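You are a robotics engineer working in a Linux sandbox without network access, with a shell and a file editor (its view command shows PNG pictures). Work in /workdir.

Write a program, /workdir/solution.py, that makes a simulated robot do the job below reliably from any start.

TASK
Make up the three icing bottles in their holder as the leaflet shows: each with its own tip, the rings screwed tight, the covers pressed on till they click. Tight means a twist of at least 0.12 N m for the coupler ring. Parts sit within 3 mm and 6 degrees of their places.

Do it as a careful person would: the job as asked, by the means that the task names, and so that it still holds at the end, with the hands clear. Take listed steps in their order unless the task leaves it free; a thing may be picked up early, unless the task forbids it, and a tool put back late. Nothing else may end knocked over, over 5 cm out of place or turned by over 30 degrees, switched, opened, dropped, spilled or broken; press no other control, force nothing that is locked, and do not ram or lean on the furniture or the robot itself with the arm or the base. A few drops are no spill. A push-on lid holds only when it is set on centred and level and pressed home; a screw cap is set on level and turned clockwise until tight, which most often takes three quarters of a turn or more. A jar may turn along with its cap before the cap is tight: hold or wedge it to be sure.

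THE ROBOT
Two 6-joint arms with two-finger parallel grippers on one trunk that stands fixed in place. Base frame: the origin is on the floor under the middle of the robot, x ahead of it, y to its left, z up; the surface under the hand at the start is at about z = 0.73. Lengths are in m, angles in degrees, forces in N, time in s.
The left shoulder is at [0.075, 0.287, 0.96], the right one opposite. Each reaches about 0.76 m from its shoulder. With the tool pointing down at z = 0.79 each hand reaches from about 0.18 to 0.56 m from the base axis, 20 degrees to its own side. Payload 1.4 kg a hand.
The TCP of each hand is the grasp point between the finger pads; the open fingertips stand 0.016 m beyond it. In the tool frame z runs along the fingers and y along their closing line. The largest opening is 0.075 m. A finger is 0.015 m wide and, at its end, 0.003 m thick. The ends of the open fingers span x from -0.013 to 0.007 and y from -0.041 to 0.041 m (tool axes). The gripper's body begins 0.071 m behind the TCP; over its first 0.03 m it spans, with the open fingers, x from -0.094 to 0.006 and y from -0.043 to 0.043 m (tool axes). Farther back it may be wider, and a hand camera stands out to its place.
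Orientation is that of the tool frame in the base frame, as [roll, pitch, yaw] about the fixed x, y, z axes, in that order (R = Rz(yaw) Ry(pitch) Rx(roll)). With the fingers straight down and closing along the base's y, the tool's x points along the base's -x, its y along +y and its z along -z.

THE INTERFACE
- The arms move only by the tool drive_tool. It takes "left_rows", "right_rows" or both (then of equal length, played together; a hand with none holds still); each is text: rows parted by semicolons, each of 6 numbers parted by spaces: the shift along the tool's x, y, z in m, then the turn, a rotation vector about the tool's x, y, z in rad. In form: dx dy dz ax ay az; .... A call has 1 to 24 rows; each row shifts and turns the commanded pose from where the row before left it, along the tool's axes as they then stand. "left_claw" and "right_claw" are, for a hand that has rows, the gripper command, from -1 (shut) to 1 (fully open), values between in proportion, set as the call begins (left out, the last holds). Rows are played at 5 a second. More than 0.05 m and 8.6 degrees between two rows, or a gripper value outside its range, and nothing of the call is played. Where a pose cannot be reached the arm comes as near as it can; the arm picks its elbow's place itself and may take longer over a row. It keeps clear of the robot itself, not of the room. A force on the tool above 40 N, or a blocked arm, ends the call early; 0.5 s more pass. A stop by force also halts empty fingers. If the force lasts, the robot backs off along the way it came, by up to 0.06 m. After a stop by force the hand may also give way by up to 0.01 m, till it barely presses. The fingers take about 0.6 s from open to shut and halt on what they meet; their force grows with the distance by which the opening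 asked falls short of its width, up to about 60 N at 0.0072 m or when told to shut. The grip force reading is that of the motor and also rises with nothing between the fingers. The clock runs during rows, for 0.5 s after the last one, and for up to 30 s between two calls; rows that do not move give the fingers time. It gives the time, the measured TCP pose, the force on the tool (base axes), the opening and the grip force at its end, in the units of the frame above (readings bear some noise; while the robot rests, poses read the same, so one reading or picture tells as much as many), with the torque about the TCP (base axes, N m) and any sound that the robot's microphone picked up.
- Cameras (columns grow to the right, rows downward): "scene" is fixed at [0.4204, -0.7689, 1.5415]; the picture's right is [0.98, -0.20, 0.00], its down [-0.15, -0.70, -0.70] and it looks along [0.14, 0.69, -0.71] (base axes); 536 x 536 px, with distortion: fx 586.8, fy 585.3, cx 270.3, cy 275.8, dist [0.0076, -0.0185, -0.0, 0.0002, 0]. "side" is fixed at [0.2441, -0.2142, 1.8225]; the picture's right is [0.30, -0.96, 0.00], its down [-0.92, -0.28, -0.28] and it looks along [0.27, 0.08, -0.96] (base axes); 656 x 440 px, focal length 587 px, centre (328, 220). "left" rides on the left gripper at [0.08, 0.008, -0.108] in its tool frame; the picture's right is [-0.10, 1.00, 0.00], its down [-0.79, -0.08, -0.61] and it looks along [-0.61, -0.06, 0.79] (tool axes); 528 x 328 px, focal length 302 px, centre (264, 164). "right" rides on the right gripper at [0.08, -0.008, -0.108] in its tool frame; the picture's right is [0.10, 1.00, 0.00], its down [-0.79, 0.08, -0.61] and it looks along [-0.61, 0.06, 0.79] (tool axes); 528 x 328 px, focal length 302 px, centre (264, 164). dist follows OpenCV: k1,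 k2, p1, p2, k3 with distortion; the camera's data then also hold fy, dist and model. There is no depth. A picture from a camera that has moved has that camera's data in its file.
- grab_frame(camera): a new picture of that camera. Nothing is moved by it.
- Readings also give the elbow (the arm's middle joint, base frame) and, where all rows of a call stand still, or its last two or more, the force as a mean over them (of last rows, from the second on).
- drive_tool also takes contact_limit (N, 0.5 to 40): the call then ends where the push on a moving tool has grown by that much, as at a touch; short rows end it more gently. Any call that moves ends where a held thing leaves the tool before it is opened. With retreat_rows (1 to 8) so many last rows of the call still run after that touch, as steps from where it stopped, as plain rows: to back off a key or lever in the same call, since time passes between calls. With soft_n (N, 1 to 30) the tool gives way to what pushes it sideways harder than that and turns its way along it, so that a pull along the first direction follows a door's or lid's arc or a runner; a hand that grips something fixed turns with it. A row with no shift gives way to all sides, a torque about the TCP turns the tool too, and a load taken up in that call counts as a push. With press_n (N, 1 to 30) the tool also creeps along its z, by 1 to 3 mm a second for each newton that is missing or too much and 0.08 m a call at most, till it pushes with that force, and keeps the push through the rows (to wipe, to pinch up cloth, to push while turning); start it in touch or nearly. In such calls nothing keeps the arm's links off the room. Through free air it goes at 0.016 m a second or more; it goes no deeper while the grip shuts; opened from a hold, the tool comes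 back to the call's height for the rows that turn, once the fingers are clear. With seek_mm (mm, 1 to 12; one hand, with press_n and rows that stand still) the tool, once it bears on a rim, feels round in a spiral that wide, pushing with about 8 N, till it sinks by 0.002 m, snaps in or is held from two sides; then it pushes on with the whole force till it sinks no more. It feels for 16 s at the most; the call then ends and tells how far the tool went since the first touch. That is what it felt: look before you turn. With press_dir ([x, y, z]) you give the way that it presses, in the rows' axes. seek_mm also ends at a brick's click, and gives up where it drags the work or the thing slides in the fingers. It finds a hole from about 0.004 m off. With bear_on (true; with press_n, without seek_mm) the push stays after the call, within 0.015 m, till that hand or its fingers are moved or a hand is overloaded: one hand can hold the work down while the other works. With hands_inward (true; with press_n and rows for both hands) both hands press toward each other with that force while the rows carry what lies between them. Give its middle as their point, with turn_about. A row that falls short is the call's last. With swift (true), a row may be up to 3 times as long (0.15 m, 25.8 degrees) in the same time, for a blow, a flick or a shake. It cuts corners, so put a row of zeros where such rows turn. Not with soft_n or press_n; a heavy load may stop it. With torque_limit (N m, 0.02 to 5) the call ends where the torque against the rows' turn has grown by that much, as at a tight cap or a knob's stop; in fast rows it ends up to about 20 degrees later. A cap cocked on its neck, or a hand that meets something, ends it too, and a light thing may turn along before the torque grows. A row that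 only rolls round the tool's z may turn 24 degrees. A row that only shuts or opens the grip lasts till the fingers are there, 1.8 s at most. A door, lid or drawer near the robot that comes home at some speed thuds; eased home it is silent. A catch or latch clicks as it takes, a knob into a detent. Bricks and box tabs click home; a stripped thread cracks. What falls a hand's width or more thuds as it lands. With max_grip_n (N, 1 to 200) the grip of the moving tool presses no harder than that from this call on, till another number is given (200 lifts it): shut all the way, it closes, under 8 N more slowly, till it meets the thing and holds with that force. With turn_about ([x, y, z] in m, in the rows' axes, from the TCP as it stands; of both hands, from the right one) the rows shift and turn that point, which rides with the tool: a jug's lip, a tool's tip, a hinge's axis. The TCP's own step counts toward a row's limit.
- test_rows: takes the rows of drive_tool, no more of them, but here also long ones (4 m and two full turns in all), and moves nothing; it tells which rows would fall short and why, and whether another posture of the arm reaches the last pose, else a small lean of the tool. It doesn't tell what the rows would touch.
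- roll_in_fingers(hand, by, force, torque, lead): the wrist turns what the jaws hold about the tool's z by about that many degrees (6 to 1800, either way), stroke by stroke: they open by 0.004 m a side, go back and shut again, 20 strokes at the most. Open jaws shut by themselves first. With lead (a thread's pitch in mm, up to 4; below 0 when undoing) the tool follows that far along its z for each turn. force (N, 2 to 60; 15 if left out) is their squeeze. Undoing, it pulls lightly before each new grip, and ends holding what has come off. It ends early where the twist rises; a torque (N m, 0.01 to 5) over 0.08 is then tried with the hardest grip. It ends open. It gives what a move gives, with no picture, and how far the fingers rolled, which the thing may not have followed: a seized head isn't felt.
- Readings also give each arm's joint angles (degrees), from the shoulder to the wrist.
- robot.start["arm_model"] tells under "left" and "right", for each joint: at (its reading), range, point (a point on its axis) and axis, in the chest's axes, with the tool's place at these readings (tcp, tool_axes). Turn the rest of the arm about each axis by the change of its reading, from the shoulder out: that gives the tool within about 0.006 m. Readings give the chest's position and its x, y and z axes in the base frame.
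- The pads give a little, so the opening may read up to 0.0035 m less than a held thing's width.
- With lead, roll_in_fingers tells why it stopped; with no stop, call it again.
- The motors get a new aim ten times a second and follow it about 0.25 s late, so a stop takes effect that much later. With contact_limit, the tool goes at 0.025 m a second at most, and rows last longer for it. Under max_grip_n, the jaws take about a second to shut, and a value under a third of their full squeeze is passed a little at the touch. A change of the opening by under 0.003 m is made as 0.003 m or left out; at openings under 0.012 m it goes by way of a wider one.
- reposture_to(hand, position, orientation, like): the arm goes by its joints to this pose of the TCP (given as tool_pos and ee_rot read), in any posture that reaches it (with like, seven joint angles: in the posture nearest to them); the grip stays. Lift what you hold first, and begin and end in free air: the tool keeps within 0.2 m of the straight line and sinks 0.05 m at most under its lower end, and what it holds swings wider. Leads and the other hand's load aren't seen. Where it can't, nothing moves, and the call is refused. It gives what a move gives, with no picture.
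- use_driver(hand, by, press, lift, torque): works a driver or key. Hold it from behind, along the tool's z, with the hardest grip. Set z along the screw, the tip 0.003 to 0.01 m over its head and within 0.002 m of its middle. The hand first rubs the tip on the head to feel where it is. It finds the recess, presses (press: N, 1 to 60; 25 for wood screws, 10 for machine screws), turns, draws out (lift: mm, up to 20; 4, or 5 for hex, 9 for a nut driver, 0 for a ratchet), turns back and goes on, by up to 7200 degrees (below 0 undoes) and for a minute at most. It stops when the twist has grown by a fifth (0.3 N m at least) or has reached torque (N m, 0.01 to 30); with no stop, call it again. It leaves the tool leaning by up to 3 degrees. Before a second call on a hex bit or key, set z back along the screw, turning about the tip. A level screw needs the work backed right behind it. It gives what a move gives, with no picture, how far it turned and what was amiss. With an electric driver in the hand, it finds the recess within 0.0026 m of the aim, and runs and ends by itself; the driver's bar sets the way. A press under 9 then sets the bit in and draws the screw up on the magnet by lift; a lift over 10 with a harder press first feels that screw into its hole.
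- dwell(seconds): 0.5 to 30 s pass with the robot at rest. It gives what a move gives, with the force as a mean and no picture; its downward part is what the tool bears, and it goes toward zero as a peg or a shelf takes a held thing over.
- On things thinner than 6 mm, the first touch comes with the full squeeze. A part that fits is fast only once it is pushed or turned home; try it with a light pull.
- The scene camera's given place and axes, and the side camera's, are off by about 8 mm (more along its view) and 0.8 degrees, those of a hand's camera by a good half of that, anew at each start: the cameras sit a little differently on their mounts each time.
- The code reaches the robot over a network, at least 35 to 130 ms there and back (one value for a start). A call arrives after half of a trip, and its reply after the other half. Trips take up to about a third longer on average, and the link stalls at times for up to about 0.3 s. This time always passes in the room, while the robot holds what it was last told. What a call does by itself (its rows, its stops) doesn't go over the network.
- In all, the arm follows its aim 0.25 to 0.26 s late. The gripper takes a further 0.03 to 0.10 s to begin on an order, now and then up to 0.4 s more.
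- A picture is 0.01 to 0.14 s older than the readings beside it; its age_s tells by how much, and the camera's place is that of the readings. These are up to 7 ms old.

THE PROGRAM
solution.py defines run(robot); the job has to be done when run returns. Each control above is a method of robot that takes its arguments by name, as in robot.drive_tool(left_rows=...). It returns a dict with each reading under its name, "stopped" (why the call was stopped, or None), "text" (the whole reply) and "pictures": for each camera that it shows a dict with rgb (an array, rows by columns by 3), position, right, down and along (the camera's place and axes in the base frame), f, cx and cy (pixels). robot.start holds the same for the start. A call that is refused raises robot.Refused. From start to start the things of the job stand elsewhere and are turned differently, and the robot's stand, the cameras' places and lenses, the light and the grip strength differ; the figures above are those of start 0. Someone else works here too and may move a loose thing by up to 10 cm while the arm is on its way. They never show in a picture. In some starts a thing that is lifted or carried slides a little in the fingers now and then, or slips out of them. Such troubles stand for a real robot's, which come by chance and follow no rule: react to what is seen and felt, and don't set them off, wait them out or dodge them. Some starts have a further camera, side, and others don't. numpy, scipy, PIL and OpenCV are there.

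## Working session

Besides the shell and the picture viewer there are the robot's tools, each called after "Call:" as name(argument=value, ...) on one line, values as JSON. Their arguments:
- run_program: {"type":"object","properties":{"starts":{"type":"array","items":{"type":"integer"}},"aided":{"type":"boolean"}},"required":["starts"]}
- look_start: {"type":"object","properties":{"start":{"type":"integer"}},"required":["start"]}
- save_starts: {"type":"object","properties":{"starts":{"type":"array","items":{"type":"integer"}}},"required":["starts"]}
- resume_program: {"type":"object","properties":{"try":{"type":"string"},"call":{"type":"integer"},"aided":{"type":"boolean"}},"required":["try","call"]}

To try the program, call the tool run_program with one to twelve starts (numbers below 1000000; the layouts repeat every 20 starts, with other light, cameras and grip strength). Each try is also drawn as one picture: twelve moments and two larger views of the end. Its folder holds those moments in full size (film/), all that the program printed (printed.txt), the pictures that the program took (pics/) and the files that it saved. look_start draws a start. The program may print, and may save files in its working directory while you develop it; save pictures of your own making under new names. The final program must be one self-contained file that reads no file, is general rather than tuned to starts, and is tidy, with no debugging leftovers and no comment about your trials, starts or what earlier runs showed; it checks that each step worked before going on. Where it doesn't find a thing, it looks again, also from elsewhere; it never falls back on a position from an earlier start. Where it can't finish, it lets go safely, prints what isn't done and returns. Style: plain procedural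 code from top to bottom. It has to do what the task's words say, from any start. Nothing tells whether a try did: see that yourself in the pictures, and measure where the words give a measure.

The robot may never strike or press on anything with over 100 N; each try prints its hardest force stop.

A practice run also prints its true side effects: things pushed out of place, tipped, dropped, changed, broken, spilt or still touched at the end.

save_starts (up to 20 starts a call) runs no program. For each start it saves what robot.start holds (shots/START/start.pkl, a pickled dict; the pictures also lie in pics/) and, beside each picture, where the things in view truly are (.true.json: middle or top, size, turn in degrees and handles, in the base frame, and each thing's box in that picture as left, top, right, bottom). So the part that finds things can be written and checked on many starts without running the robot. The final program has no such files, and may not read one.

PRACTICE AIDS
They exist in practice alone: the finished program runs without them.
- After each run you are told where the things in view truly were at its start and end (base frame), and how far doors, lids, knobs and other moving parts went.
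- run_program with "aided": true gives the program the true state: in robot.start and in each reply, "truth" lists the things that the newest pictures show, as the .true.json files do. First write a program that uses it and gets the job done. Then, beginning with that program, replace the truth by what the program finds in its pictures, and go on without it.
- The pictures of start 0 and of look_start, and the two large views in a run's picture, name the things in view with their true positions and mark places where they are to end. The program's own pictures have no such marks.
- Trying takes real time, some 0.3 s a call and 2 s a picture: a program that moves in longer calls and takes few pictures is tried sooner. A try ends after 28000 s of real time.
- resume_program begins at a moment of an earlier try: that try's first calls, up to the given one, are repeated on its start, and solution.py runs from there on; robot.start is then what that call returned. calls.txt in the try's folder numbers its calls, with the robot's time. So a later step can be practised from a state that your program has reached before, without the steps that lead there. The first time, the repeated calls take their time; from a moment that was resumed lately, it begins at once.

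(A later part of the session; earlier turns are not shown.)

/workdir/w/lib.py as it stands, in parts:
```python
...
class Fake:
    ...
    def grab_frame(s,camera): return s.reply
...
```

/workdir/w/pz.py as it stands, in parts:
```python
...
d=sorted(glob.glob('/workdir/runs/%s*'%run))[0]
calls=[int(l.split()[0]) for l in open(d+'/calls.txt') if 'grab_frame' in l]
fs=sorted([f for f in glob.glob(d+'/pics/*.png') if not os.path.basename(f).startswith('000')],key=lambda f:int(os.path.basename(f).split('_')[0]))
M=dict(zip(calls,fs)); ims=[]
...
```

Call:
run_program(starts=[500,501,502,503,504,505,506,507,508,509,510,511])

```text
start 500: the program ran to its end; ended at 1708 s after 970 calls; force stops 0; side effects: none; picture: runs/040_start500/film.png
truly, at the start (base frame, m): marble bottle holder middle [0.532, 0.035, 0.761], turned -90.0 degrees; pink icing bottle middle [0.582, 0.335, 0.793], turned -84.0 degrees; gold piping tip middle [0.597, -0.15, 0.759], turned -90.0 degrees; green icing bottle middle [0.542, 0.235, 0.793], turned -99.0 degrees; silver piping tip middle [0.447, -0.15, 0.759], turned -90.0 degrees; yellow icing bottle middle [0.472, 0.335, 0.793], turned -76.0 degrees; black piping tip middle [0.522, -0.15, 0.759], turned -90.0 degrees; coupler ring middle [0.447, -0.22, 0.746], turned 180.0 degrees; tip cover middle [0.447, -0.285, 0.748], turned 180.0 degrees; coupler ring middle [0.522, -0.22, 0.746], turned 180.0 degrees; tip cover middle [0.522, -0.285, 0.748], turned 180.0 degrees; coupler ring middle [0.597, -0.22, 0.746], turned 180.0 degrees; tip cover middle [0.597, -0.285, 0.748], turned 180.0 degrees; bottle board middle [0.522, 0.035, 0.734], turned -90.0 degrees
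truly, at the end (base frame, m): marble bottle holder middle [0.532, 0.035, 0.761], turned -90.0 degrees; pink icing bottle middle [0.533, 0.118, 0.802], turned -91.0 degrees; gold piping tip middle [0.533, 0.117, 0.868], turned -72.0 degrees; green icing bottle middle [0.531, 0.035, 0.802], turned -90.0 degrees; silver piping tip middle [0.531, 0.035, 0.868], turned -77.0 degrees; yellow icing bottle middle [0.532, -0.048, 0.802], turned -91.0 degrees; black piping tip middle [0.532, -0.048, 0.868], turned -94.0 degrees; coupler ring middle [0.533, 0.118, 0.844], turned -149.0 degrees; tip cover middle [0.533, 0.117, 0.885], turned -139.0 degrees; coupler ring middle [0.531, 0.035, 0.844], turned -170.0 degrees; tip cover middle [0.531, 0.035, 0.885], turned -148.0 degrees; coupler ring middle [0.532, -0.048, 0.844], turned -170.0 degrees; tip cover middle [0.532, -0.048, 0.885], turned -160.0 degrees

start 501: the program ran to its end; ended at 1658 s after 928 calls; force stops 0; side effects: none; picture: runs/040_start501/film.png
truly, at the start (base frame, m): marble bottle holder middle [0.532, 0.035, 0.761], turned -90.0 degrees; pink icing bottle middle [0.582, 0.335, 0.793], turned -84.0 degrees; gold piping tip middle [0.597, -0.15, 0.759], turned -90.0 degrees; green icing bottle middle [0.542, 0.235, 0.793], turned -99.0 degrees; silver piping tip middle [0.447, -0.15, 0.759], turned -90.0 degrees; yellow icing bottle middle [0.472, 0.335, 0.793], turned -76.0 degrees; black piping tip middle [0.522, -0.15, 0.759], turned -90.0 degrees; coupler ring middle [0.447, -0.22, 0.746], turned 180.0 degrees; tip cover middle [0.447, -0.285, 0.748], turned 180.0 degrees; coupler ring middle [0.522, -0.22, 0.746], turned 180.0 degrees; tip cover middle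 [0.522, -0.285, 0.748], turned 180.0 degrees; coupler ring middle [0.597, -0.22, 0.746], turned 180.0 degrees; tip cover middle [0.597, -0.285, 0.748], turned 180.0 degrees; bottle board middle [0.522, 0.035, 0.734], turned -90.0 degrees
truly, at the end (base frame, m): marble bottle holder middle [0.532, 0.035, 0.761], turned -90.0 degrees; pink icing bottle middle [0.533, 0.117, 0.802], turned -93.0 degrees; gold piping tip middle [0.533, 0.116, 0.868], turned -67.0 degrees; green icing bottle middle [0.533, 0.034, 0.802], turned -92.0 degrees; silver piping tip middle [0.532, 0.034, 0.868], turned -97.0 degrees; yellow icing bottle middle [0.531, -0.048, 0.802], turned -92.0 degrees; black piping tip middle [0.531, -0.047, 0.868], turned -93.0 degrees; coupler ring middle [0.533, 0.117, 0.844], turned -153.0 degrees; tip cover middle [0.533, 0.116, 0.885], turned -141.0 degrees; coupler ring middle [0.533, 0.034, 0.844], turned -160.0 degrees; tip cover middle [0.532, 0.034, 0.885], turned -150.0 degrees; coupler ring middle [0.531, -0.048, 0.844], turned -169.0 degrees; tip cover middle [0.531, -0.047, 0.885], turned -171.0 degrees; bottle board middle [0.522, 0.035, 0.734], turned -90.0 degrees

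start 502: the program ran to its end; ended at 1750 s after 950 calls; force stops 0; side effects: none; picture: runs/040_start502/film.png
truly, at the start (base frame, m): marble bottle holder middle [0.532, 0.035, 0.761], turned -90.0 degrees; pink icing bottle middle [0.582, 0.335, 0.793], turned -84.0 degrees; gold piping tip middle [0.597, -0.15, 0.759], turned -90.0 degrees; green icing bottle middle [0.542, 0.235, 0.793], turned -99.0 degrees; silver piping tip middle [0.447, -0.15, 0.759], turned -90.0 degrees; yellow icing bottle middle [0.472, 0.335, 0.793], turned -76.0 degrees; black piping tip middle [0.522, -0.15, 0.759], turned -90.0 degrees; coupler ring middle [0.447, -0.22, 0.746], turned 180.0 degrees; tip cover middle [0.447, -0.285, 0.748], turned 180.0 degrees; coupler ring middle [0.522, -0.22, 0.746], turned 180.0 degrees; tip cover middle [0.522, -0.285, 0.748], turned 180.0 degrees; coupler ring middle [0.597, -0.22, 0.746], turned 180.0 degrees; tip cover middle [0.597, -0.285, 0.748], turned 180.0 degrees; bottle board middle [0.522, 0.035, 0.734], turned -90.0 degrees
truly, at the end (base frame, m): marble bottle holder middle [0.532, 0.035, 0.761], turned -90.0 degrees; pink icing bottle middle [0.533, 0.117, 0.802], turned -91.0 degrees; gold piping tip middle [0.533, 0.116, 0.868], turned -73.0 degrees; green icing bottle middle [0.532, 0.034, 0.802], turned -92.0 degrees; silver piping tip middle [0.532, 0.035, 0.868], turned -88.0 degrees; yellow icing bottle middle [0.531, -0.048, 0.802], turned -91.0 degrees; black piping tip middle [0.53, -0.047, 0.868], turned -83.0 degrees; coupler ring middle [0.533, 0.117, 0.844], turned -154.0 degrees; tip cover middle [0.533, 0.116, 0.885], turned -142.0 degrees; coupler ring middle [0.532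, 0.034, 0.844], turned -171.0 degrees; tip cover middle [0.532, 0.035, 0.885], turned -148.0 degrees; coupler ring middle [0.531, -0.048, 0.844], turned -166.0 degrees; tip cover middle [0.53, -0.047, 0.885], turned -168.0 degrees; bottle board middle [0.522, 0.035, 0.734], turned -90.0 degrees

start 503: the program ran to its end; ended at 2946 s after 1271 calls; force stops 0; side effects: none; picture: runs/040_start503/film.png
truly, at the start (base frame, m): marble bottle holder middle [0.532, 0.035, 0.761], turned -90.0 degrees; pink icing bottle middle [0.582, 0.335, 0.793], turned -84.0 degrees; gold piping tip middle [0.597, -0.15, 0.759], turned -90.0 degrees; green icing bottle middle [0.542, 0.235, 0.793], turned -99.0 degrees; silver piping tip middle [0.447, -0.15, 0.759], turned -90.0 degrees; yellow icing bottle middle [0.472, 0.335, 0.793], turned -76.0 degrees; black piping tip middle [0.522, -0.15, 0.759], turned -90.0 degrees; coupler ring middle [0.447, -0.22, 0.746], turned 180.0 degrees; tip cover middle [0.447, -0.285, 0.748], turned 180.0 degrees; coupler ring middle [0.522, -0.22, 0.746], turned 180.0 degrees; tip cover middle [0.522, -0.285, 0.748], turned 180.0 degrees; coupler ring middle [0.597, -0.22, 0.746], turned 180.0 degrees; tip cover middle [0.597, -0.285, 0.748], turned 180.0 degrees; bottle board middle [0.522, 0.035, 0.734], turned -90.0 degrees
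truly, at the end (base frame, m): marble bottle holder middle [0.532, 0.035, 0.761], turned -90.0 degrees; pink icing bottle middle [0.531, 0.116, 0.802], turned -91.0 degrees; gold piping tip middle [0.331, -0.104, 0.739], turned 173.0 degrees; green icing bottle middle [0.532, 0.035, 0.802], turned -91.0 degrees; silver piping tip middle [0.531, 0.035, 0.868], turned -90.0 degrees; yellow icing bottle middle [0.532, -0.047, 0.802], turned -91.0 degrees; black piping tip middle [0.532, -0.046, 0.868], turned -91.0 degrees; coupler ring middle [0.531, 0.116, 0.844], turned 169.0 degrees; tip cover middle [0.532, 0.117, 0.867], turned -139.0 degrees; coupler ring middle [0.532, 0.035, 0.844], turned -169.0 degrees; tip cover middle [0.531, 0.035, 0.885], turned -147.0 degrees; coupler ring middle [0.532, -0.047, 0.844], turned -170.0 degrees; tip cover middle [0.532, -0.046, 0.885], turned -160.0 degrees; bottle board middle [0.522, 0.035, 0.734], turned -90.0 degrees
Stopped: the cover 2 is not to be found
Not done: cover 2 onto the pink bottle

start 504: the program ran to its end; ended at 1779 s after 983 calls; force stops 0; side effects: none; picture: runs/040_start504/film.png
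truly, at the start (base frame, m): marble bottle holder middle [0.532, 0.035, 0.761], turned -90.0 degrees; pink icing bottle middle [0.582, 0.335, 0.793], turned -84.0 degrees; gold piping tip middle [0.597, -0.15, 0.759], turned -90.0 degrees; green icing bottle middle [0.542, 0.235, 0.793], turned -99.0 degrees; silver piping tip middle [0.447, -0.15, 0.759], turned -90.0 degrees; yellow icing bottle middle [0.472, 0.335, 0.793], turned -76.0 degrees; black piping tip middle [0.522, -0.15, 0.759], turned -90.0 degrees; coupler ring middle [0.447, -0.22, 0.746], turned 180.0 degrees; tip cover middle [0.447, -0.285, 0.748], turned 180.0 degrees; coupler ring middle [0.522, -0.22, 0.746], turned 180.0 degrees; tip cover middle [0.522, -0.285, 0.748], turned 180.0 degrees; coupler ring middle [0.597, -0.22, 0.746], turned 180.0 degrees; tip cover middle [0.597, -0.285, 0.748], turned 180.0 degrees; bottle board middle [0.522, 0.035, 0.734], turned -90.0 degrees
truly, at the end (base frame, m): marble bottle holder middle [0.532, 0.035, 0.761], turned -90.0 degrees; pink icing bottle middle [0.532, 0.116, 0.802], turned -91.0 degrees; gold piping tip middle [0.531, 0.116, 0.868], turned -81.0 degrees; green icing bottle middle [0.533, 0.034, 0.802], turned -91.0 degrees; silver piping tip middle [0.533, 0.034, 0.868], turned -83.0 degrees; yellow icing bottle middle [0.532, -0.047, 0.802], turned -91.0 degrees; black piping tip middle [0.532, -0.047, 0.868], turned -67.0 degrees; coupler ring middle [0.532, 0.116, 0.844], turned -152.0 degrees; tip cover middle [0.531, 0.116, 0.885], turned -136.0 degrees; coupler ring middle [0.533, 0.034, 0.844], turned -162.0 degrees; tip cover middle [0.533, 0.034, 0.885], turned -149.0 degrees; coupler ring middle [0.532, -0.047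, 0.844], turned 166.0 degrees; tip cover middle [0.532, -0.047, 0.885], turned -160.0 degrees

start 505: the program ran to its end; ended at 1671 s after 938 calls; force stops 0; side effects: none; picture: runs/040_start505/film.png
truly, at the start (base frame, m): marble bottle holder middle [0.532, 0.035, 0.761], turned -90.0 degrees; pink icing bottle middle [0.582, 0.335, 0.793], turned -84.0 degrees; gold piping tip middle [0.597, -0.15, 0.759], turned -90.0 degrees; green icing bottle middle [0.542, 0.235, 0.793], turned -99.0 degrees; silver piping tip middle [0.447, -0.15, 0.759], turned -90.0 degrees; yellow icing bottle middle [0.472, 0.335, 0.793], turned -76.0 degrees; black piping tip middle [0.522, -0.15, 0.759], turned -90.0 degrees; coupler ring middle [0.447, -0.22, 0.746], turned 180.0 degrees; tip cover middle [0.447, -0.285, 0.748], turned 180.0 degrees; coupler ring middle [0.522, -0.22, 0.746], turned 180.0 degrees; tip cover middle [0.522, -0.285, 0.748], turned 180.0 degrees; coupler ring middle [0.597, -0.22, 0.746], turned 180.0 degrees; tip cover middle [0.597, -0.285, 0.748], turned 180.0 degrees; bottle board middle [0.522, 0.035, 0.734], turned -90.0 degrees
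truly, at the end (base frame, m): marble bottle holder middle [0.532, 0.034, 0.761], turned -90.0 degrees; pink icing bottle middle [0.531, 0.115, 0.802], turned -90.0 degrees; gold piping tip middle [0.53, 0.116, 0.868], turned -77.0 degrees; green icing bottle middle [0.531, 0.034, 0.802], turned -91.0 degrees; silver piping tip middle [0.53, 0.034, 0.868], turned -78.0 degrees; yellow icing bottle middle [0.532, -0.047, 0.802], turned -90.0 degrees; black piping tip middle [0.531, -0.047, 0.868], turned -87.0 degrees; coupler ring middle [0.531, 0.115, 0.844], turned -149.0 degrees; tip cover middle [0.53, 0.116, 0.885], turned -139.0 degrees; coupler ring middle [0.531, 0.034, 0.844], turned -170.0 degrees; tip cover middle [0.53, 0.034, 0.885], turned -149.0 degrees; coupler ring middle [0.532, -0.047, 0.844], turned -164.0 degrees; tip cover middle [0.531, -0.047, 0.885], turned -161.0 degrees; bottle board middle [0.522, 0.035, 0.734], turned -90.0 degrees

start 506: the program ran to its end; ended at 1741 s after 915 calls; force stops 0; side effects: none; picture: runs/040_start506/film.png
truly, at the start (base frame, m): marble bottle holder middle [0.532, 0.035, 0.761], turned -90.0 degrees; pink icing bottle middle [0.582, 0.335, 0.793], turned -84.0 degrees; gold piping tip middle [0.597, -0.15, 0.759], turned -90.0 degrees; green icing bottle middle [0.542, 0.235, 0.793], turned -99.0 degrees; silver piping tip middle [0.447, -0.15, 0.759], turned -90.0 degrees; yellow icing bottle middle [0.472, 0.335, 0.793], turned -76.0 degrees; black piping tip middle [0.522, -0.15, 0.759], turned -90.0 degrees; coupler ring middle [0.447, -0.22, 0.746], turned 180.0 degrees; tip cover middle [0.447, -0.285, 0.748], turned 180.0 degrees; coupler ring middle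 [0.522, -0.22, 0.746], turned 180.0 degrees; tip cover middle [0.522, -0.285, 0.748], turned 180.0 degrees; coupler ring middle [0.597, -0.22, 0.746], turned 180.0 degrees; tip cover middle [0.597, -0.285, 0.748], turned 180.0 degrees; bottle board middle [0.522, 0.035, 0.734], turned -90.0 degrees
truly, at the end (base frame, m): marble bottle holder middle [0.532, 0.035, 0.761], turned -90.0 degrees; pink icing bottle middle [0.532, 0.117, 0.802], turned -91.0 degrees; gold piping tip middle [0.532, 0.117, 0.868], turned -59.0 degrees; green icing bottle middle [0.532, 0.034, 0.802], turned -91.0 degrees; silver piping tip middle [0.532, 0.034, 0.868], turned -61.0 degrees; yellow icing bottle middle [0.531, -0.048, 0.802], turned -91.0 degrees; black piping tip middle [0.531, -0.047, 0.868], turned -71.0 degrees; coupler ring middle [0.532, 0.117, 0.844], turned -133.0 degrees; tip cover middle [0.532, 0.117, 0.885], turned -155.0 degrees; coupler ring middle [0.532, 0.034, 0.844], turned -171.0 degrees; tip cover middle [0.532, 0.034, 0.885], turned 150.0 degrees; coupler ring middle [0.531, -0.048, 0.844], turned -158.0 degrees; tip cover middle [0.531, -0.047, 0.885], turned -159.0 degrees

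start 507: the program ran to its end; ended at 1738 s after 909 calls; force stops 0; side effects: none; picture: runs/040_start507/film.png
truly, at the start (base frame, m): marble bottle holder middle [0.532, 0.035, 0.761], turned -90.0 degrees; pink icing bottle middle [0.582, 0.335, 0.793], turned -84.0 degrees; gold piping tip middle [0.597, -0.15, 0.759], turned -90.0 degrees; green icing bottle middle [0.542, 0.235, 0.793], turned -99.0 degrees; silver piping tip middle [0.447, -0.15, 0.759], turned -90.0 degrees; yellow icing bottle middle [0.472, 0.335, 0.793], turned -76.0 degrees; black piping tip middle [0.522, -0.15, 0.759], turned -90.0 degrees; coupler ring middle [0.447, -0.22, 0.746], turned 180.0 degrees; tip cover middle [0.447, -0.285, 0.748], turned 180.0 degrees; coupler ring middle [0.522, -0.22, 0.746], turned 180.0 degrees; tip cover middle [0.522, -0.285, 0.748], turned 180.0 degrees; coupler ring middle [0.597, -0.22, 0.746], turned 180.0 degrees; tip cover middle [0.597, -0.285, 0.748], turned 180.0 degrees; bottle board middle [0.522, 0.035, 0.734], turned -90.0 degrees
truly, at the end (base frame, m): marble bottle holder middle [0.532, 0.034, 0.761], turned -90.0 degrees; pink icing bottle middle [0.533, 0.116, 0.802], turned -91.0 degrees; gold piping tip middle [0.533, 0.116, 0.868], turned -97.0 degrees; green icing bottle middle [0.532, 0.035, 0.802], turned -90.0 degrees; silver piping tip middle [0.533, 0.034, 0.868], turned -104.0 degrees; yellow icing bottle middle [0.532, -0.048, 0.802], turned -90.0 degrees; black piping tip middle [0.532, -0.048, 0.868], turned -80.0 degrees; coupler ring middle [0.533, 0.116, 0.844], turned -150.0 degrees; tip cover middle [0.533, 0.116, 0.885], turned -139.0 degrees; coupler ring middle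 [0.532, 0.035, 0.844], turned -161.0 degrees; tip cover middle [0.533, 0.034, 0.885], turned -149.0 degrees; coupler ring middle [0.532, -0.048, 0.844], turned -158.0 degrees; tip cover middle [0.532, -0.048, 0.885], turned -160.0 degrees; bottle board middle [0.522, 0.035, 0.734], turned -90.0 degrees

start 508: the program ran to its end; ended at 1806 s after 982 calls; force stops 0; side effects: none; picture: runs/040_start508/film.png
truly, at the start (base frame, m): marble bottle holder middle [0.532, 0.035, 0.761], turned -90.0 degrees; pink icing bottle middle [0.582, 0.335, 0.793], turned -84.0 degrees; gold piping tip middle [0.597, -0.15, 0.759], turned -90.0 degrees; green icing bottle middle [0.542, 0.235, 0.793], turned -99.0 degrees; silver piping tip middle [0.447, -0.15, 0.759], turned -90.0 degrees; yellow icing bottle middle [0.472, 0.335, 0.793], turned -76.0 degrees; black piping tip middle [0.522, -0.15, 0.759], turned -90.0 degrees; coupler ring middle [0.447, -0.22, 0.746], turned 180.0 degrees; tip cover middle [0.447, -0.285, 0.748], turned 180.0 degrees; coupler ring middle [0.522, -0.22, 0.746], turned 180.0 degrees; tip cover middle [0.522, -0.285, 0.748], turned 180.0 degrees; coupler ring middle [0.597, -0.22, 0.746], turned 180.0 degrees; tip cover middle [0.597, -0.285, 0.748], turned 180.0 degrees
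truly, at the end (base frame, m): marble bottle holder middle [0.532, 0.035, 0.761], turned -90.0 degrees; pink icing bottle middle [0.532, 0.117, 0.802], turned -91.0 degrees; gold piping tip middle [0.531, 0.117, 0.868], turned -102.0 degrees; green icing bottle middle [0.532, 0.034, 0.802], turned -91.0 degrees; silver piping tip middle [0.531, 0.034, 0.868], turned -72.0 degrees; yellow icing bottle middle [0.533, -0.047, 0.802], turned -90.0 degrees; black piping tip middle [0.534, -0.048, 0.868], turned -71.0 degrees; coupler ring middle [0.532, 0.117, 0.844], turned -150.0 degrees; tip cover middle [0.531, 0.117, 0.885], turned -142.0 degrees; coupler ring middle [0.532, 0.034, 0.844], turned -170.0 degrees; tip cover middle [0.531, 0.034, 0.885], turned -165.0 degrees; coupler ring middle [0.533, -0.047, 0.844], turned 119.0 degrees; tip cover middle [0.534, -0.048, 0.885], turned -159.0 degrees; bottle board middle [0.522, 0.035, 0.734], turned -90.0 degrees

start 509: the program ran to its end; ended at 1769 s after 1009 calls; force stops 0; side effects: none; picture: runs/040_start509/film.png
truly, at the start (base frame, m): marble bottle holder middle [0.532, 0.035, 0.761], turned -90.0 degrees; pink icing bottle middle [0.582, 0.335, 0.793], turned -84.0 degrees; gold piping tip middle [0.597, -0.15, 0.759], turned -90.0 degrees; green icing bottle middle [0.542, 0.235, 0.793], turned -99.0 degrees; silver piping tip middle [0.447, -0.15, 0.759], turned -90.0 degrees; yellow icing bottle middle [0.472, 0.335, 0.793], turned -76.0 degrees; black piping tip middle [0.522, -0.15, 0.759], turned -90.0 degrees; coupler ring middle [0.447, -0.22, 0.746], turned 180.0 degrees; tip cover middle [0.447, -0.285, 0.748], turned 180.0 degrees; coupler ring middle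 [0.522, -0.22, 0.746], turned 180.0 degrees; tip cover middle [0.522, -0.285, 0.748], turned 180.0 degrees; coupler ring middle [0.597, -0.22, 0.746], turned 180.0 degrees; tip cover middle [0.597, -0.285, 0.748], turned 180.0 degrees; bottle board middle [0.522, 0.035, 0.734], turned -90.0 degrees
truly, at the end (base frame, m): marble bottle holder middle [0.532, 0.035, 0.761], turned -90.0 degrees; pink icing bottle middle [0.531, 0.118, 0.802], turned -90.0 degrees; gold piping tip middle [0.531, 0.118, 0.868], turned -43.0 degrees; green icing bottle middle [0.531, 0.036, 0.802], turned -90.0 degrees; silver piping tip middle [0.53, 0.036, 0.868], turned -92.0 degrees; yellow icing bottle middle [0.531, -0.047, 0.802], turned -91.0 degrees; black piping tip middle [0.531, -0.047, 0.868], turned -81.0 degrees; coupler ring middle [0.531, 0.118, 0.844], turned -158.0 degrees; tip cover middle [0.531, 0.118, 0.885], turned -138.0 degrees; coupler ring middle [0.531, 0.036, 0.844], turned -168.0 degrees; tip cover middle [0.53, 0.036, 0.885], turned -147.0 degrees; coupler ring middle [0.531, -0.047, 0.844], turned -167.0 degrees; tip cover middle [0.531, -0.047, 0.885], turned -161.0 degrees; bottle board middle [0.522, 0.035, 0.734], turned -90.0 degrees

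start 510: the program ran to its end; ended at 1638 s after 921 calls; force stops 0; side effects: none; picture: runs/040_start510/film.png
truly, at the start (base frame, m): marble bottle holder middle [0.532, 0.035, 0.761], turned -90.0 degrees; pink icing bottle middle [0.582, 0.335, 0.793], turned -84.0 degrees; gold piping tip middle [0.597, -0.15, 0.759], turned -90.0 degrees; green icing bottle middle [0.542, 0.235, 0.793], turned -99.0 degrees; silver piping tip middle [0.447, -0.15, 0.759], turned -90.0 degrees; yellow icing bottle middle [0.472, 0.335, 0.793], turned -76.0 degrees; black piping tip middle [0.522, -0.15, 0.759], turned -90.0 degrees; coupler ring middle [0.447, -0.22, 0.746], turned 180.0 degrees; tip cover middle [0.447, -0.285, 0.748], turned 180.0 degrees; coupler ring middle [0.522, -0.22, 0.746], turned 180.0 degrees; tip cover middle [0.522, -0.285, 0.748], turned 180.0 degrees; coupler ring middle [0.597, -0.22, 0.746], turned 180.0 degrees; tip cover middle [0.597, -0.285, 0.748], turned 180.0 degrees
truly, at the end (base frame, m): marble bottle holder middle [0.532, 0.035, 0.761], turned -90.0 degrees; pink icing bottle middle [0.533, 0.116, 0.802], turned -91.0 degrees; gold piping tip middle [0.533, 0.115, 0.868], turned -102.0 degrees; green icing bottle middle [0.531, 0.034, 0.802], turned -91.0 degrees; silver piping tip middle [0.531, 0.034, 0.868], turned -87.0 degrees; yellow icing bottle middle [0.532, -0.048, 0.802], turned -91.0 degrees; black piping tip middle [0.531, -0.048, 0.868], turned -79.0 degrees; coupler ring middle [0.533, 0.116, 0.844], turned -152.0 degrees; tip cover middle [0.533, 0.115, 0.885], turned -139.0 degrees; coupler ring middle [0.531, 0.034, 0.844], turned -171.0 degrees; tip cover middle [0.531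, 0.034, 0.885], turned -154.0 degrees; coupler ring middle [0.532, -0.048, 0.844], turned -170.0 degrees; tip cover middle [0.531, -0.048, 0.885], turned -162.0 degrees; bottle board middle [0.522, 0.035, 0.734], turned -90.0 degrees

start 511: the program ran to its end; ended at 1749 s after 950 calls; force stops 0; side effects: none; picture: runs/040_start511/film.png
truly, at the start (base frame, m): marble bottle holder middle [0.532, 0.035, 0.761], turned -90.0 degrees; pink icing bottle middle [0.582, 0.335, 0.793], turned -84.0 degrees; gold piping tip middle [0.597, -0.15, 0.759], turned -90.0 degrees; green icing bottle middle [0.542, 0.235, 0.793], turned -99.0 degrees; silver piping tip middle [0.447, -0.15, 0.759], turned -90.0 degrees; yellow icing bottle middle [0.472, 0.335, 0.793], turned -76.0 degrees; black piping tip middle [0.522, -0.15, 0.759], turned -90.0 degrees; coupler ring middle [0.447, -0.22, 0.746], turned 180.0 degrees; tip cover middle [0.447, -0.285, 0.748], turned 180.0 degrees; coupler ring middle [0.522, -0.22, 0.746], turned 180.0 degrees; tip cover middle [0.522, -0.285, 0.748], turned 180.0 degrees; coupler ring middle [0.597, -0.22, 0.746], turned 180.0 degrees; tip cover middle [0.597, -0.285, 0.748], turned 180.0 degrees; bottle board middle [0.522, 0.035, 0.734], turned -90.0 degrees
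truly, at the end (base frame, m): marble bottle holder middle [0.532, 0.034, 0.761], turned -90.0 degrees; pink icing bottle middle [0.533, 0.116, 0.802], turned -92.0 degrees; gold piping tip middle [0.534, 0.117, 0.868], turned -103.0 degrees; green icing bottle middle [0.532, 0.035, 0.802], turned -92.0 degrees; silver piping tip middle [0.533, 0.035, 0.868], turned -97.0 degrees; yellow icing bottle middle [0.533, -0.047, 0.802], turned -91.0 degrees; black piping tip middle [0.533, -0.047, 0.868], turned -80.0 degrees; coupler ring middle [0.533, 0.116, 0.844], turned -153.0 degrees; tip cover middle [0.534, 0.117, 0.885], turned -140.0 degrees; coupler ring middle [0.532, 0.035, 0.844], turned -172.0 degrees; tip cover middle [0.533, 0.035, 0.885], turned -157.0 degrees; coupler ring middle [0.533, -0.047, 0.844], turned -169.0 degrees; tip cover middle [0.533, -0.047, 0.885], turned -163.0 degrees; bottle board middle [0.522, 0.035, 0.734], turned -90.0 degrees
```

```bash
cd /workdir/runs/040_start503; ls; ls pics | wc -l; cat printed.txt; grep -n "" calls.txt | sed -n '1,5p'; awk '{print}' calls.txt | cut -c1-110 | grep -n -i "claw\|dwell" | head -150
```

```text
calls.txt
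film
film.png
pics
printed.txt
solution.py
624
Stopped: the cover 2 is not to be found
Not done: cover 2 onto the pink bottle
1:1 3.4 s drive_tool
2:2 4.7 s drive_tool
3:3 4.8 s grab_frame
4:4 6.3 s drive_tool
5:5 6.5 s grab_frame
553:553 1039.0 s dwell
```

View /workdir/runs/040_start503/film.png

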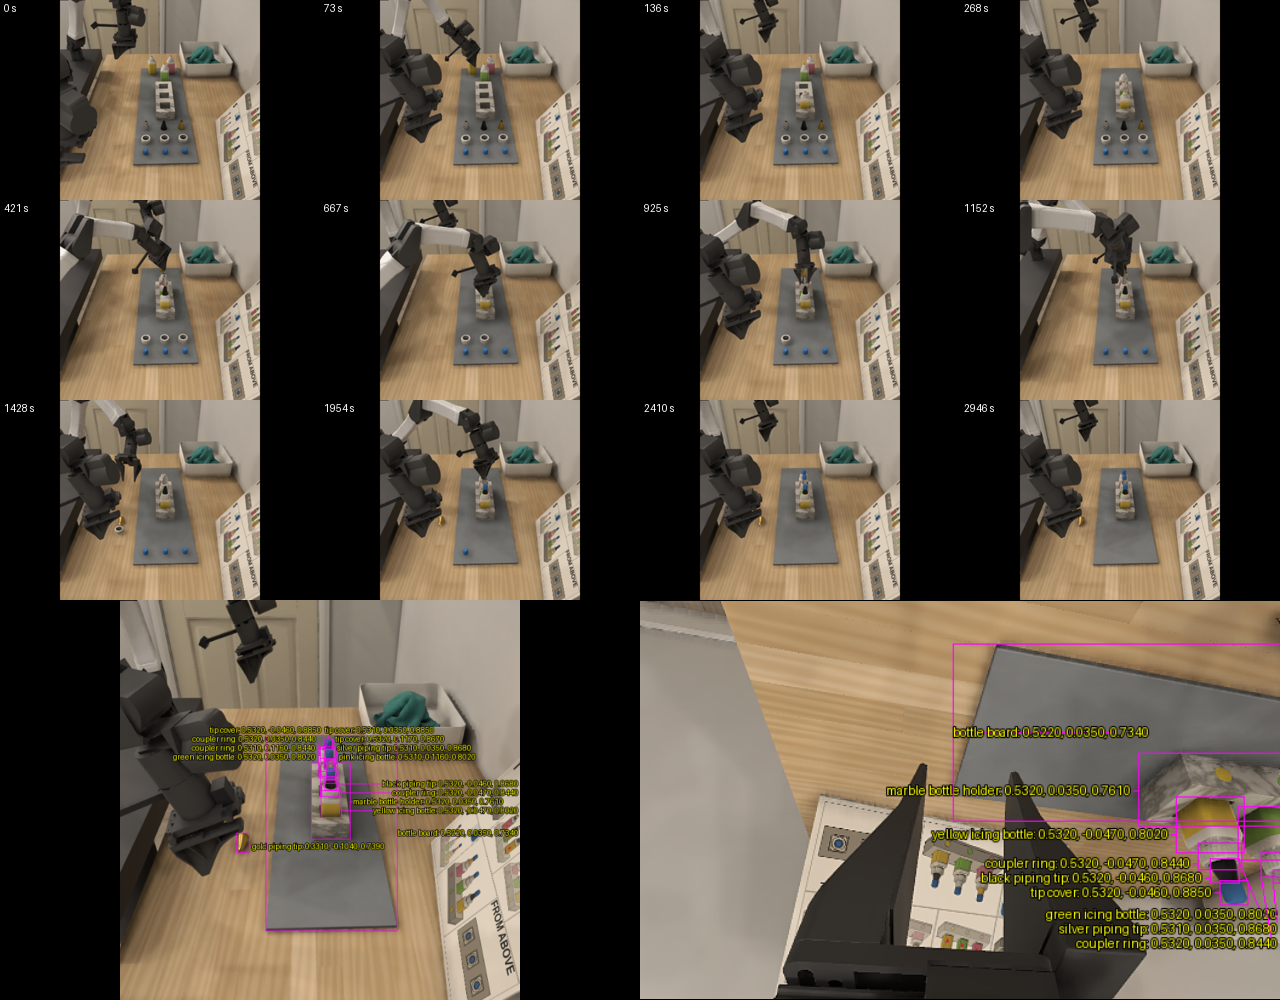

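```bash
cd /workdir/runs/040_start503; awk '$2>980 && $2<1330 {printf "%s:%d:%s ", $1,$2,substr($4,1,1)}' calls.txt; echo; ls pics | sed -n '1,6p'; cat ../../w/pc.py
```

```text
528:981:d 529:982:d 530:983:d 531:989:d 532:989:g 533:990:d 534:991:d 535:992:d 536:994:d 537:1000:d 538:1002:d 539:1002:d 540:1008:d 541:1008:g 542:1009:d 543:1010:d 544:1012:d 545:1020:d 546:1022:d 547:1023:d 548:1028:d 549:1028:g 550:1029:d 551:1031:d 552:1037:d 553:1039:d 554:1040:d 555:1041:d 556:1046:d 557:1046:g 558:1047:d 559:1048:d 560:1049:d 561:1050:d 562:1052:d 563:1053:d 564:1055:d 565:1056:d 566:1058:d 567:1059:d 568:1061:d 569:1062:d 570:1064:d 571:1065:d 572:1067:d 573:1068:d 574:1070:d 575:1072:d 576:1074:d 577:1075:d 578:1077:d 579:1082:d 580:1084:d 581:1090:d 582:1091:d 583:1091:g 584:1093:d 585:1093:g 586:1095:d 587:1096:d 588:1098:d 589:1100:d 590:1102:d 591:1102:g 592:1108:d 593:1111:d 594:1111:g 595:1116:d 596:1118:d 597:1118:g 598:1119:g 599:1120:d 600:1121:d 601:1121:d 602:1122:d 603:1124:d 604:1125:d 605:1126:d 606:1127:d 607:1128:d 608:1129:d 609:1130:d 610:1131:d 611:1132:d 612:1133:d 613:1134:d 614:1135:d 615:1136:d 616:1137:d 617:1138:d 618:1139:d 619:1140:d 620:1141:d 621:1142:d 622:1143:d 623:1144:d 624:1144:d 625:1145:d 626:1146:d 627:1147:d 628:1148:d 629:1149:d 630:1149:d 631:1150:d 632:1151:d 633:1151:g 634:1152:g 635:1154:d 636:1155:d 637:1157:d 638:1157:g 639:1158:g 640:1158:g 641:1159:g 642:1159:g 643:1160:g 644:1161:d 645:1163:d 646:1168:d 647:1171:d 648:1171:g 649:1182:d 650:1182:g 651:1195:d 652:1195:g 653:1206:d 654:1207:g 655:1218:d 656:1222:d 657:1222:g 658:1238:d 659:1241:d 660:1241:g 661:1261:d 662:1262:g 663:1270:d 664:1276:d 665:1277:d 666:1281:d 667:1281:g 668:1283:d 669:1284:g 670:1285:d 671:1286:d 672:1287:d 673:1289:d 674:1290:d 675:1292:d 676:1292:g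 677:1295:d 678:1295:g 679:1301:d 680:1301:g 681:1303:d 682:1304:d 683:1305:d 684:1306:d 685:1307:d 686:1308:d 687:1309:d 688:1310:d 689:1311:d 690:1312:d 691:1314:d 692:1319:d 693:1323:d 694:1323:g 
000_left.json
000_left.png
000_right.json
000_right.png
000_scene.json
000_scene.png
import sys,glob,cv2,numpy as np,pickle
# pc.py run cols scale calls... : raw pictures from st/
d=sorted(glob.glob('/workdir/runs/%s*'%sys.argv[1]))[0]; cols=int(sys.argv[2]); s=float(sys.argv[3]); ims=[]
for n in sys.argv[4:]:
    r=pickle.load(open('%s/st/%04d.pkl'%(d,int(n)),'rb'))[1]
    im=cv2.resize(list(r['pictures'].values())[0]['rgb'][::-1,::-1,::-1],None,fx=s,fy=s,interpolation=cv2.INTER_CUBIC)
    cv2.putText(im,n,(5,18),0,0.6,(0,255,255),1); ims.append(im)
while len(ims)%cols: ims.append(0*ims[0])
cv2.imwrite('/workdir/w/m.png',np.vstack([np.hstack(ims[i:i+cols]) for i in range(0,len(ims),cols)]))
```

```bash
cd /workdir; ls runs/040_start503/pics | grep png | tr '\n' ' ' | cut -c1-600; cat > w/pp.py <<'EOF'
import sys,glob,cv2,numpy as np
# pp.py run cols scale calls... : pictures from pics/ by call number
d=sorted(glob.glob('/workdir/runs/%s*'%sys.argv[1]))[0]; cols=int(sys.argv[2]); s=float(sys.argv[3]); ims=[]
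grabs=[int(l.split()[0]) for l in open(d+'/calls.txt') if 'grab' in l]
files=sorted(f for f in glob.glob(d+'/pics/*.png') if not f.split('/')[-1].startswith('000'))
for n in sys.argv[4:]:
    f=files[grabs.index(int(n))]
    im=cv2.resize(cv2.imread(f)[::-1,::-1],None,fx=s,fy=s,interpolation=cv2.INTER_CUBIC)
    cv2.putText(im,n+' '+f.split('/')[-1],(5,18),0,0.6,(0,255,255),1); ims.append(im)
while len(ims)%cols: ims.append(0*ims[0])
cv2.imwrite('/workdir/w/m.png',np.vstack([np.hstack(ims[i:i+cols]) for i in range(0,len(ims),cols)]))
EOF
python3 w/pp.py 040_start503 3 1.2 594 597 598 633 634 638 639 642 643
```

```text
000_left.png 000_right.png 000_scene.png 000_side.png 003_left.png 006_left.png 011_right.png 013_right.png 017_left.png 020_left.png 022_left.png 026_right.png 029_right.png 031_right.png 036_left.png 039_left.png 046_left.png 050_left.png 054_left.png 055_right.png 076_left.png 077_right.png 082_left.png 083_right.png 089_left.png 092_left.png 099_left.png 1016_right.png 1018_right.png 101_left.png 1024_right.png 1027_right.png 1030_right.png 1031_left.png 1043_right.png 1044_left.png 1048_right.png 1049_left.png 1054_left.png 1056_left.png 105_left.png 1069_right.png 106_right.png 1071_righ
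```

View /workdir/w/m.png

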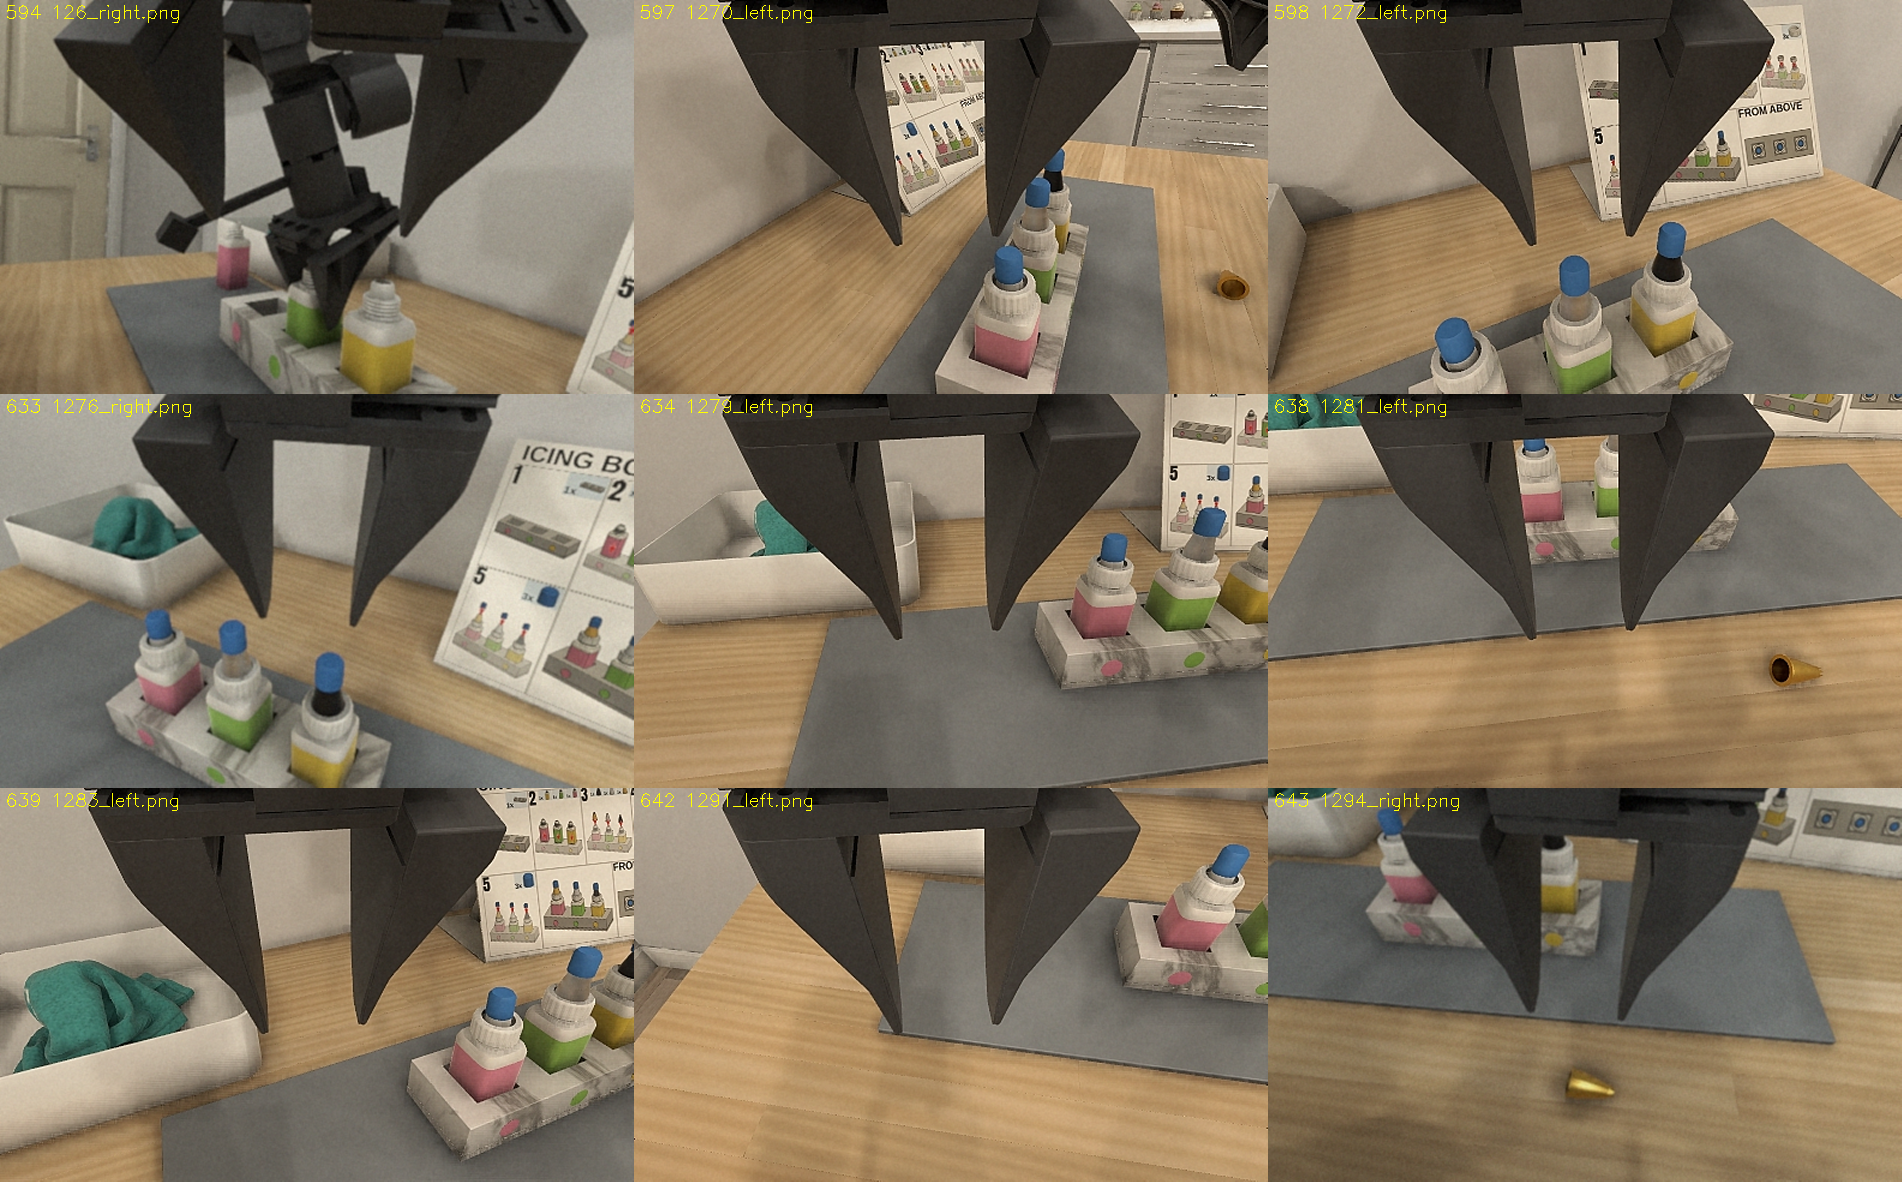

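```bash
cd /workdir; sed -i "s|^files=.*|files=sorted((f for f in glob.glob(d+'/pics/*.png') if not f.split('/')[-1].startswith('000')),key=lambda f:int(f.split('/')[-1].split('_')[0]))|" w/pp.py; python3 w/pp.py 040_start503 3 1.2 594 597 598 633 634 638 639 642 643
```

```text
(no output)
```

View /workdir/w/m.png

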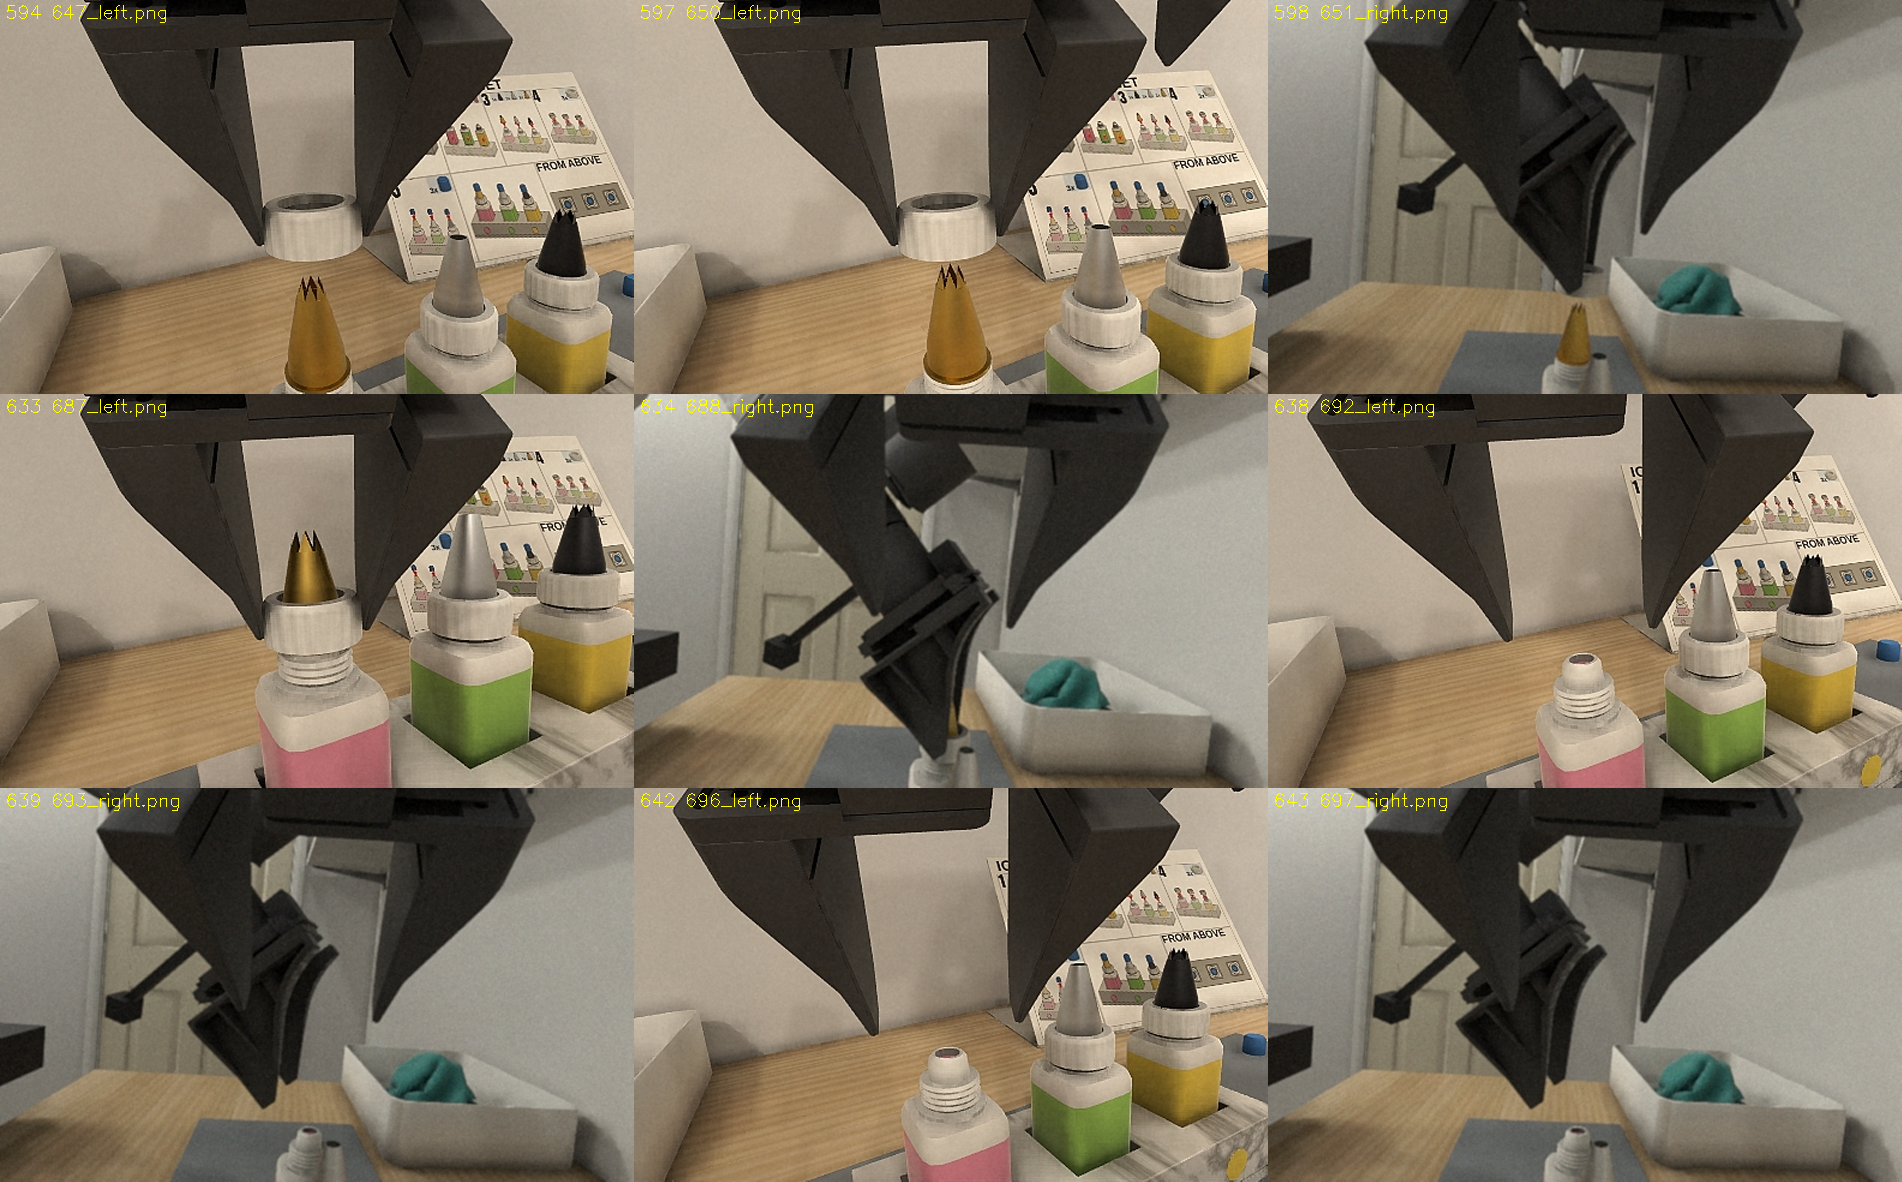

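```bash
cd /workdir; cp solution.py old/solution_040.py; cat > solution.py <<'EOF'
def run(robot):
    print(robot.start["text"])
    for c in ("left", "right", "scene"):
        r = robot.grab_frame(camera=c)
    for t in r.get("truth") or []:
        if "gold" in t["name"] or "ring" in t["name"] or "pink" in t["name"]: print(t["name"], t["centre"], t["yaw"], t["tilt"])
EOF
```

```text
(no output)
```

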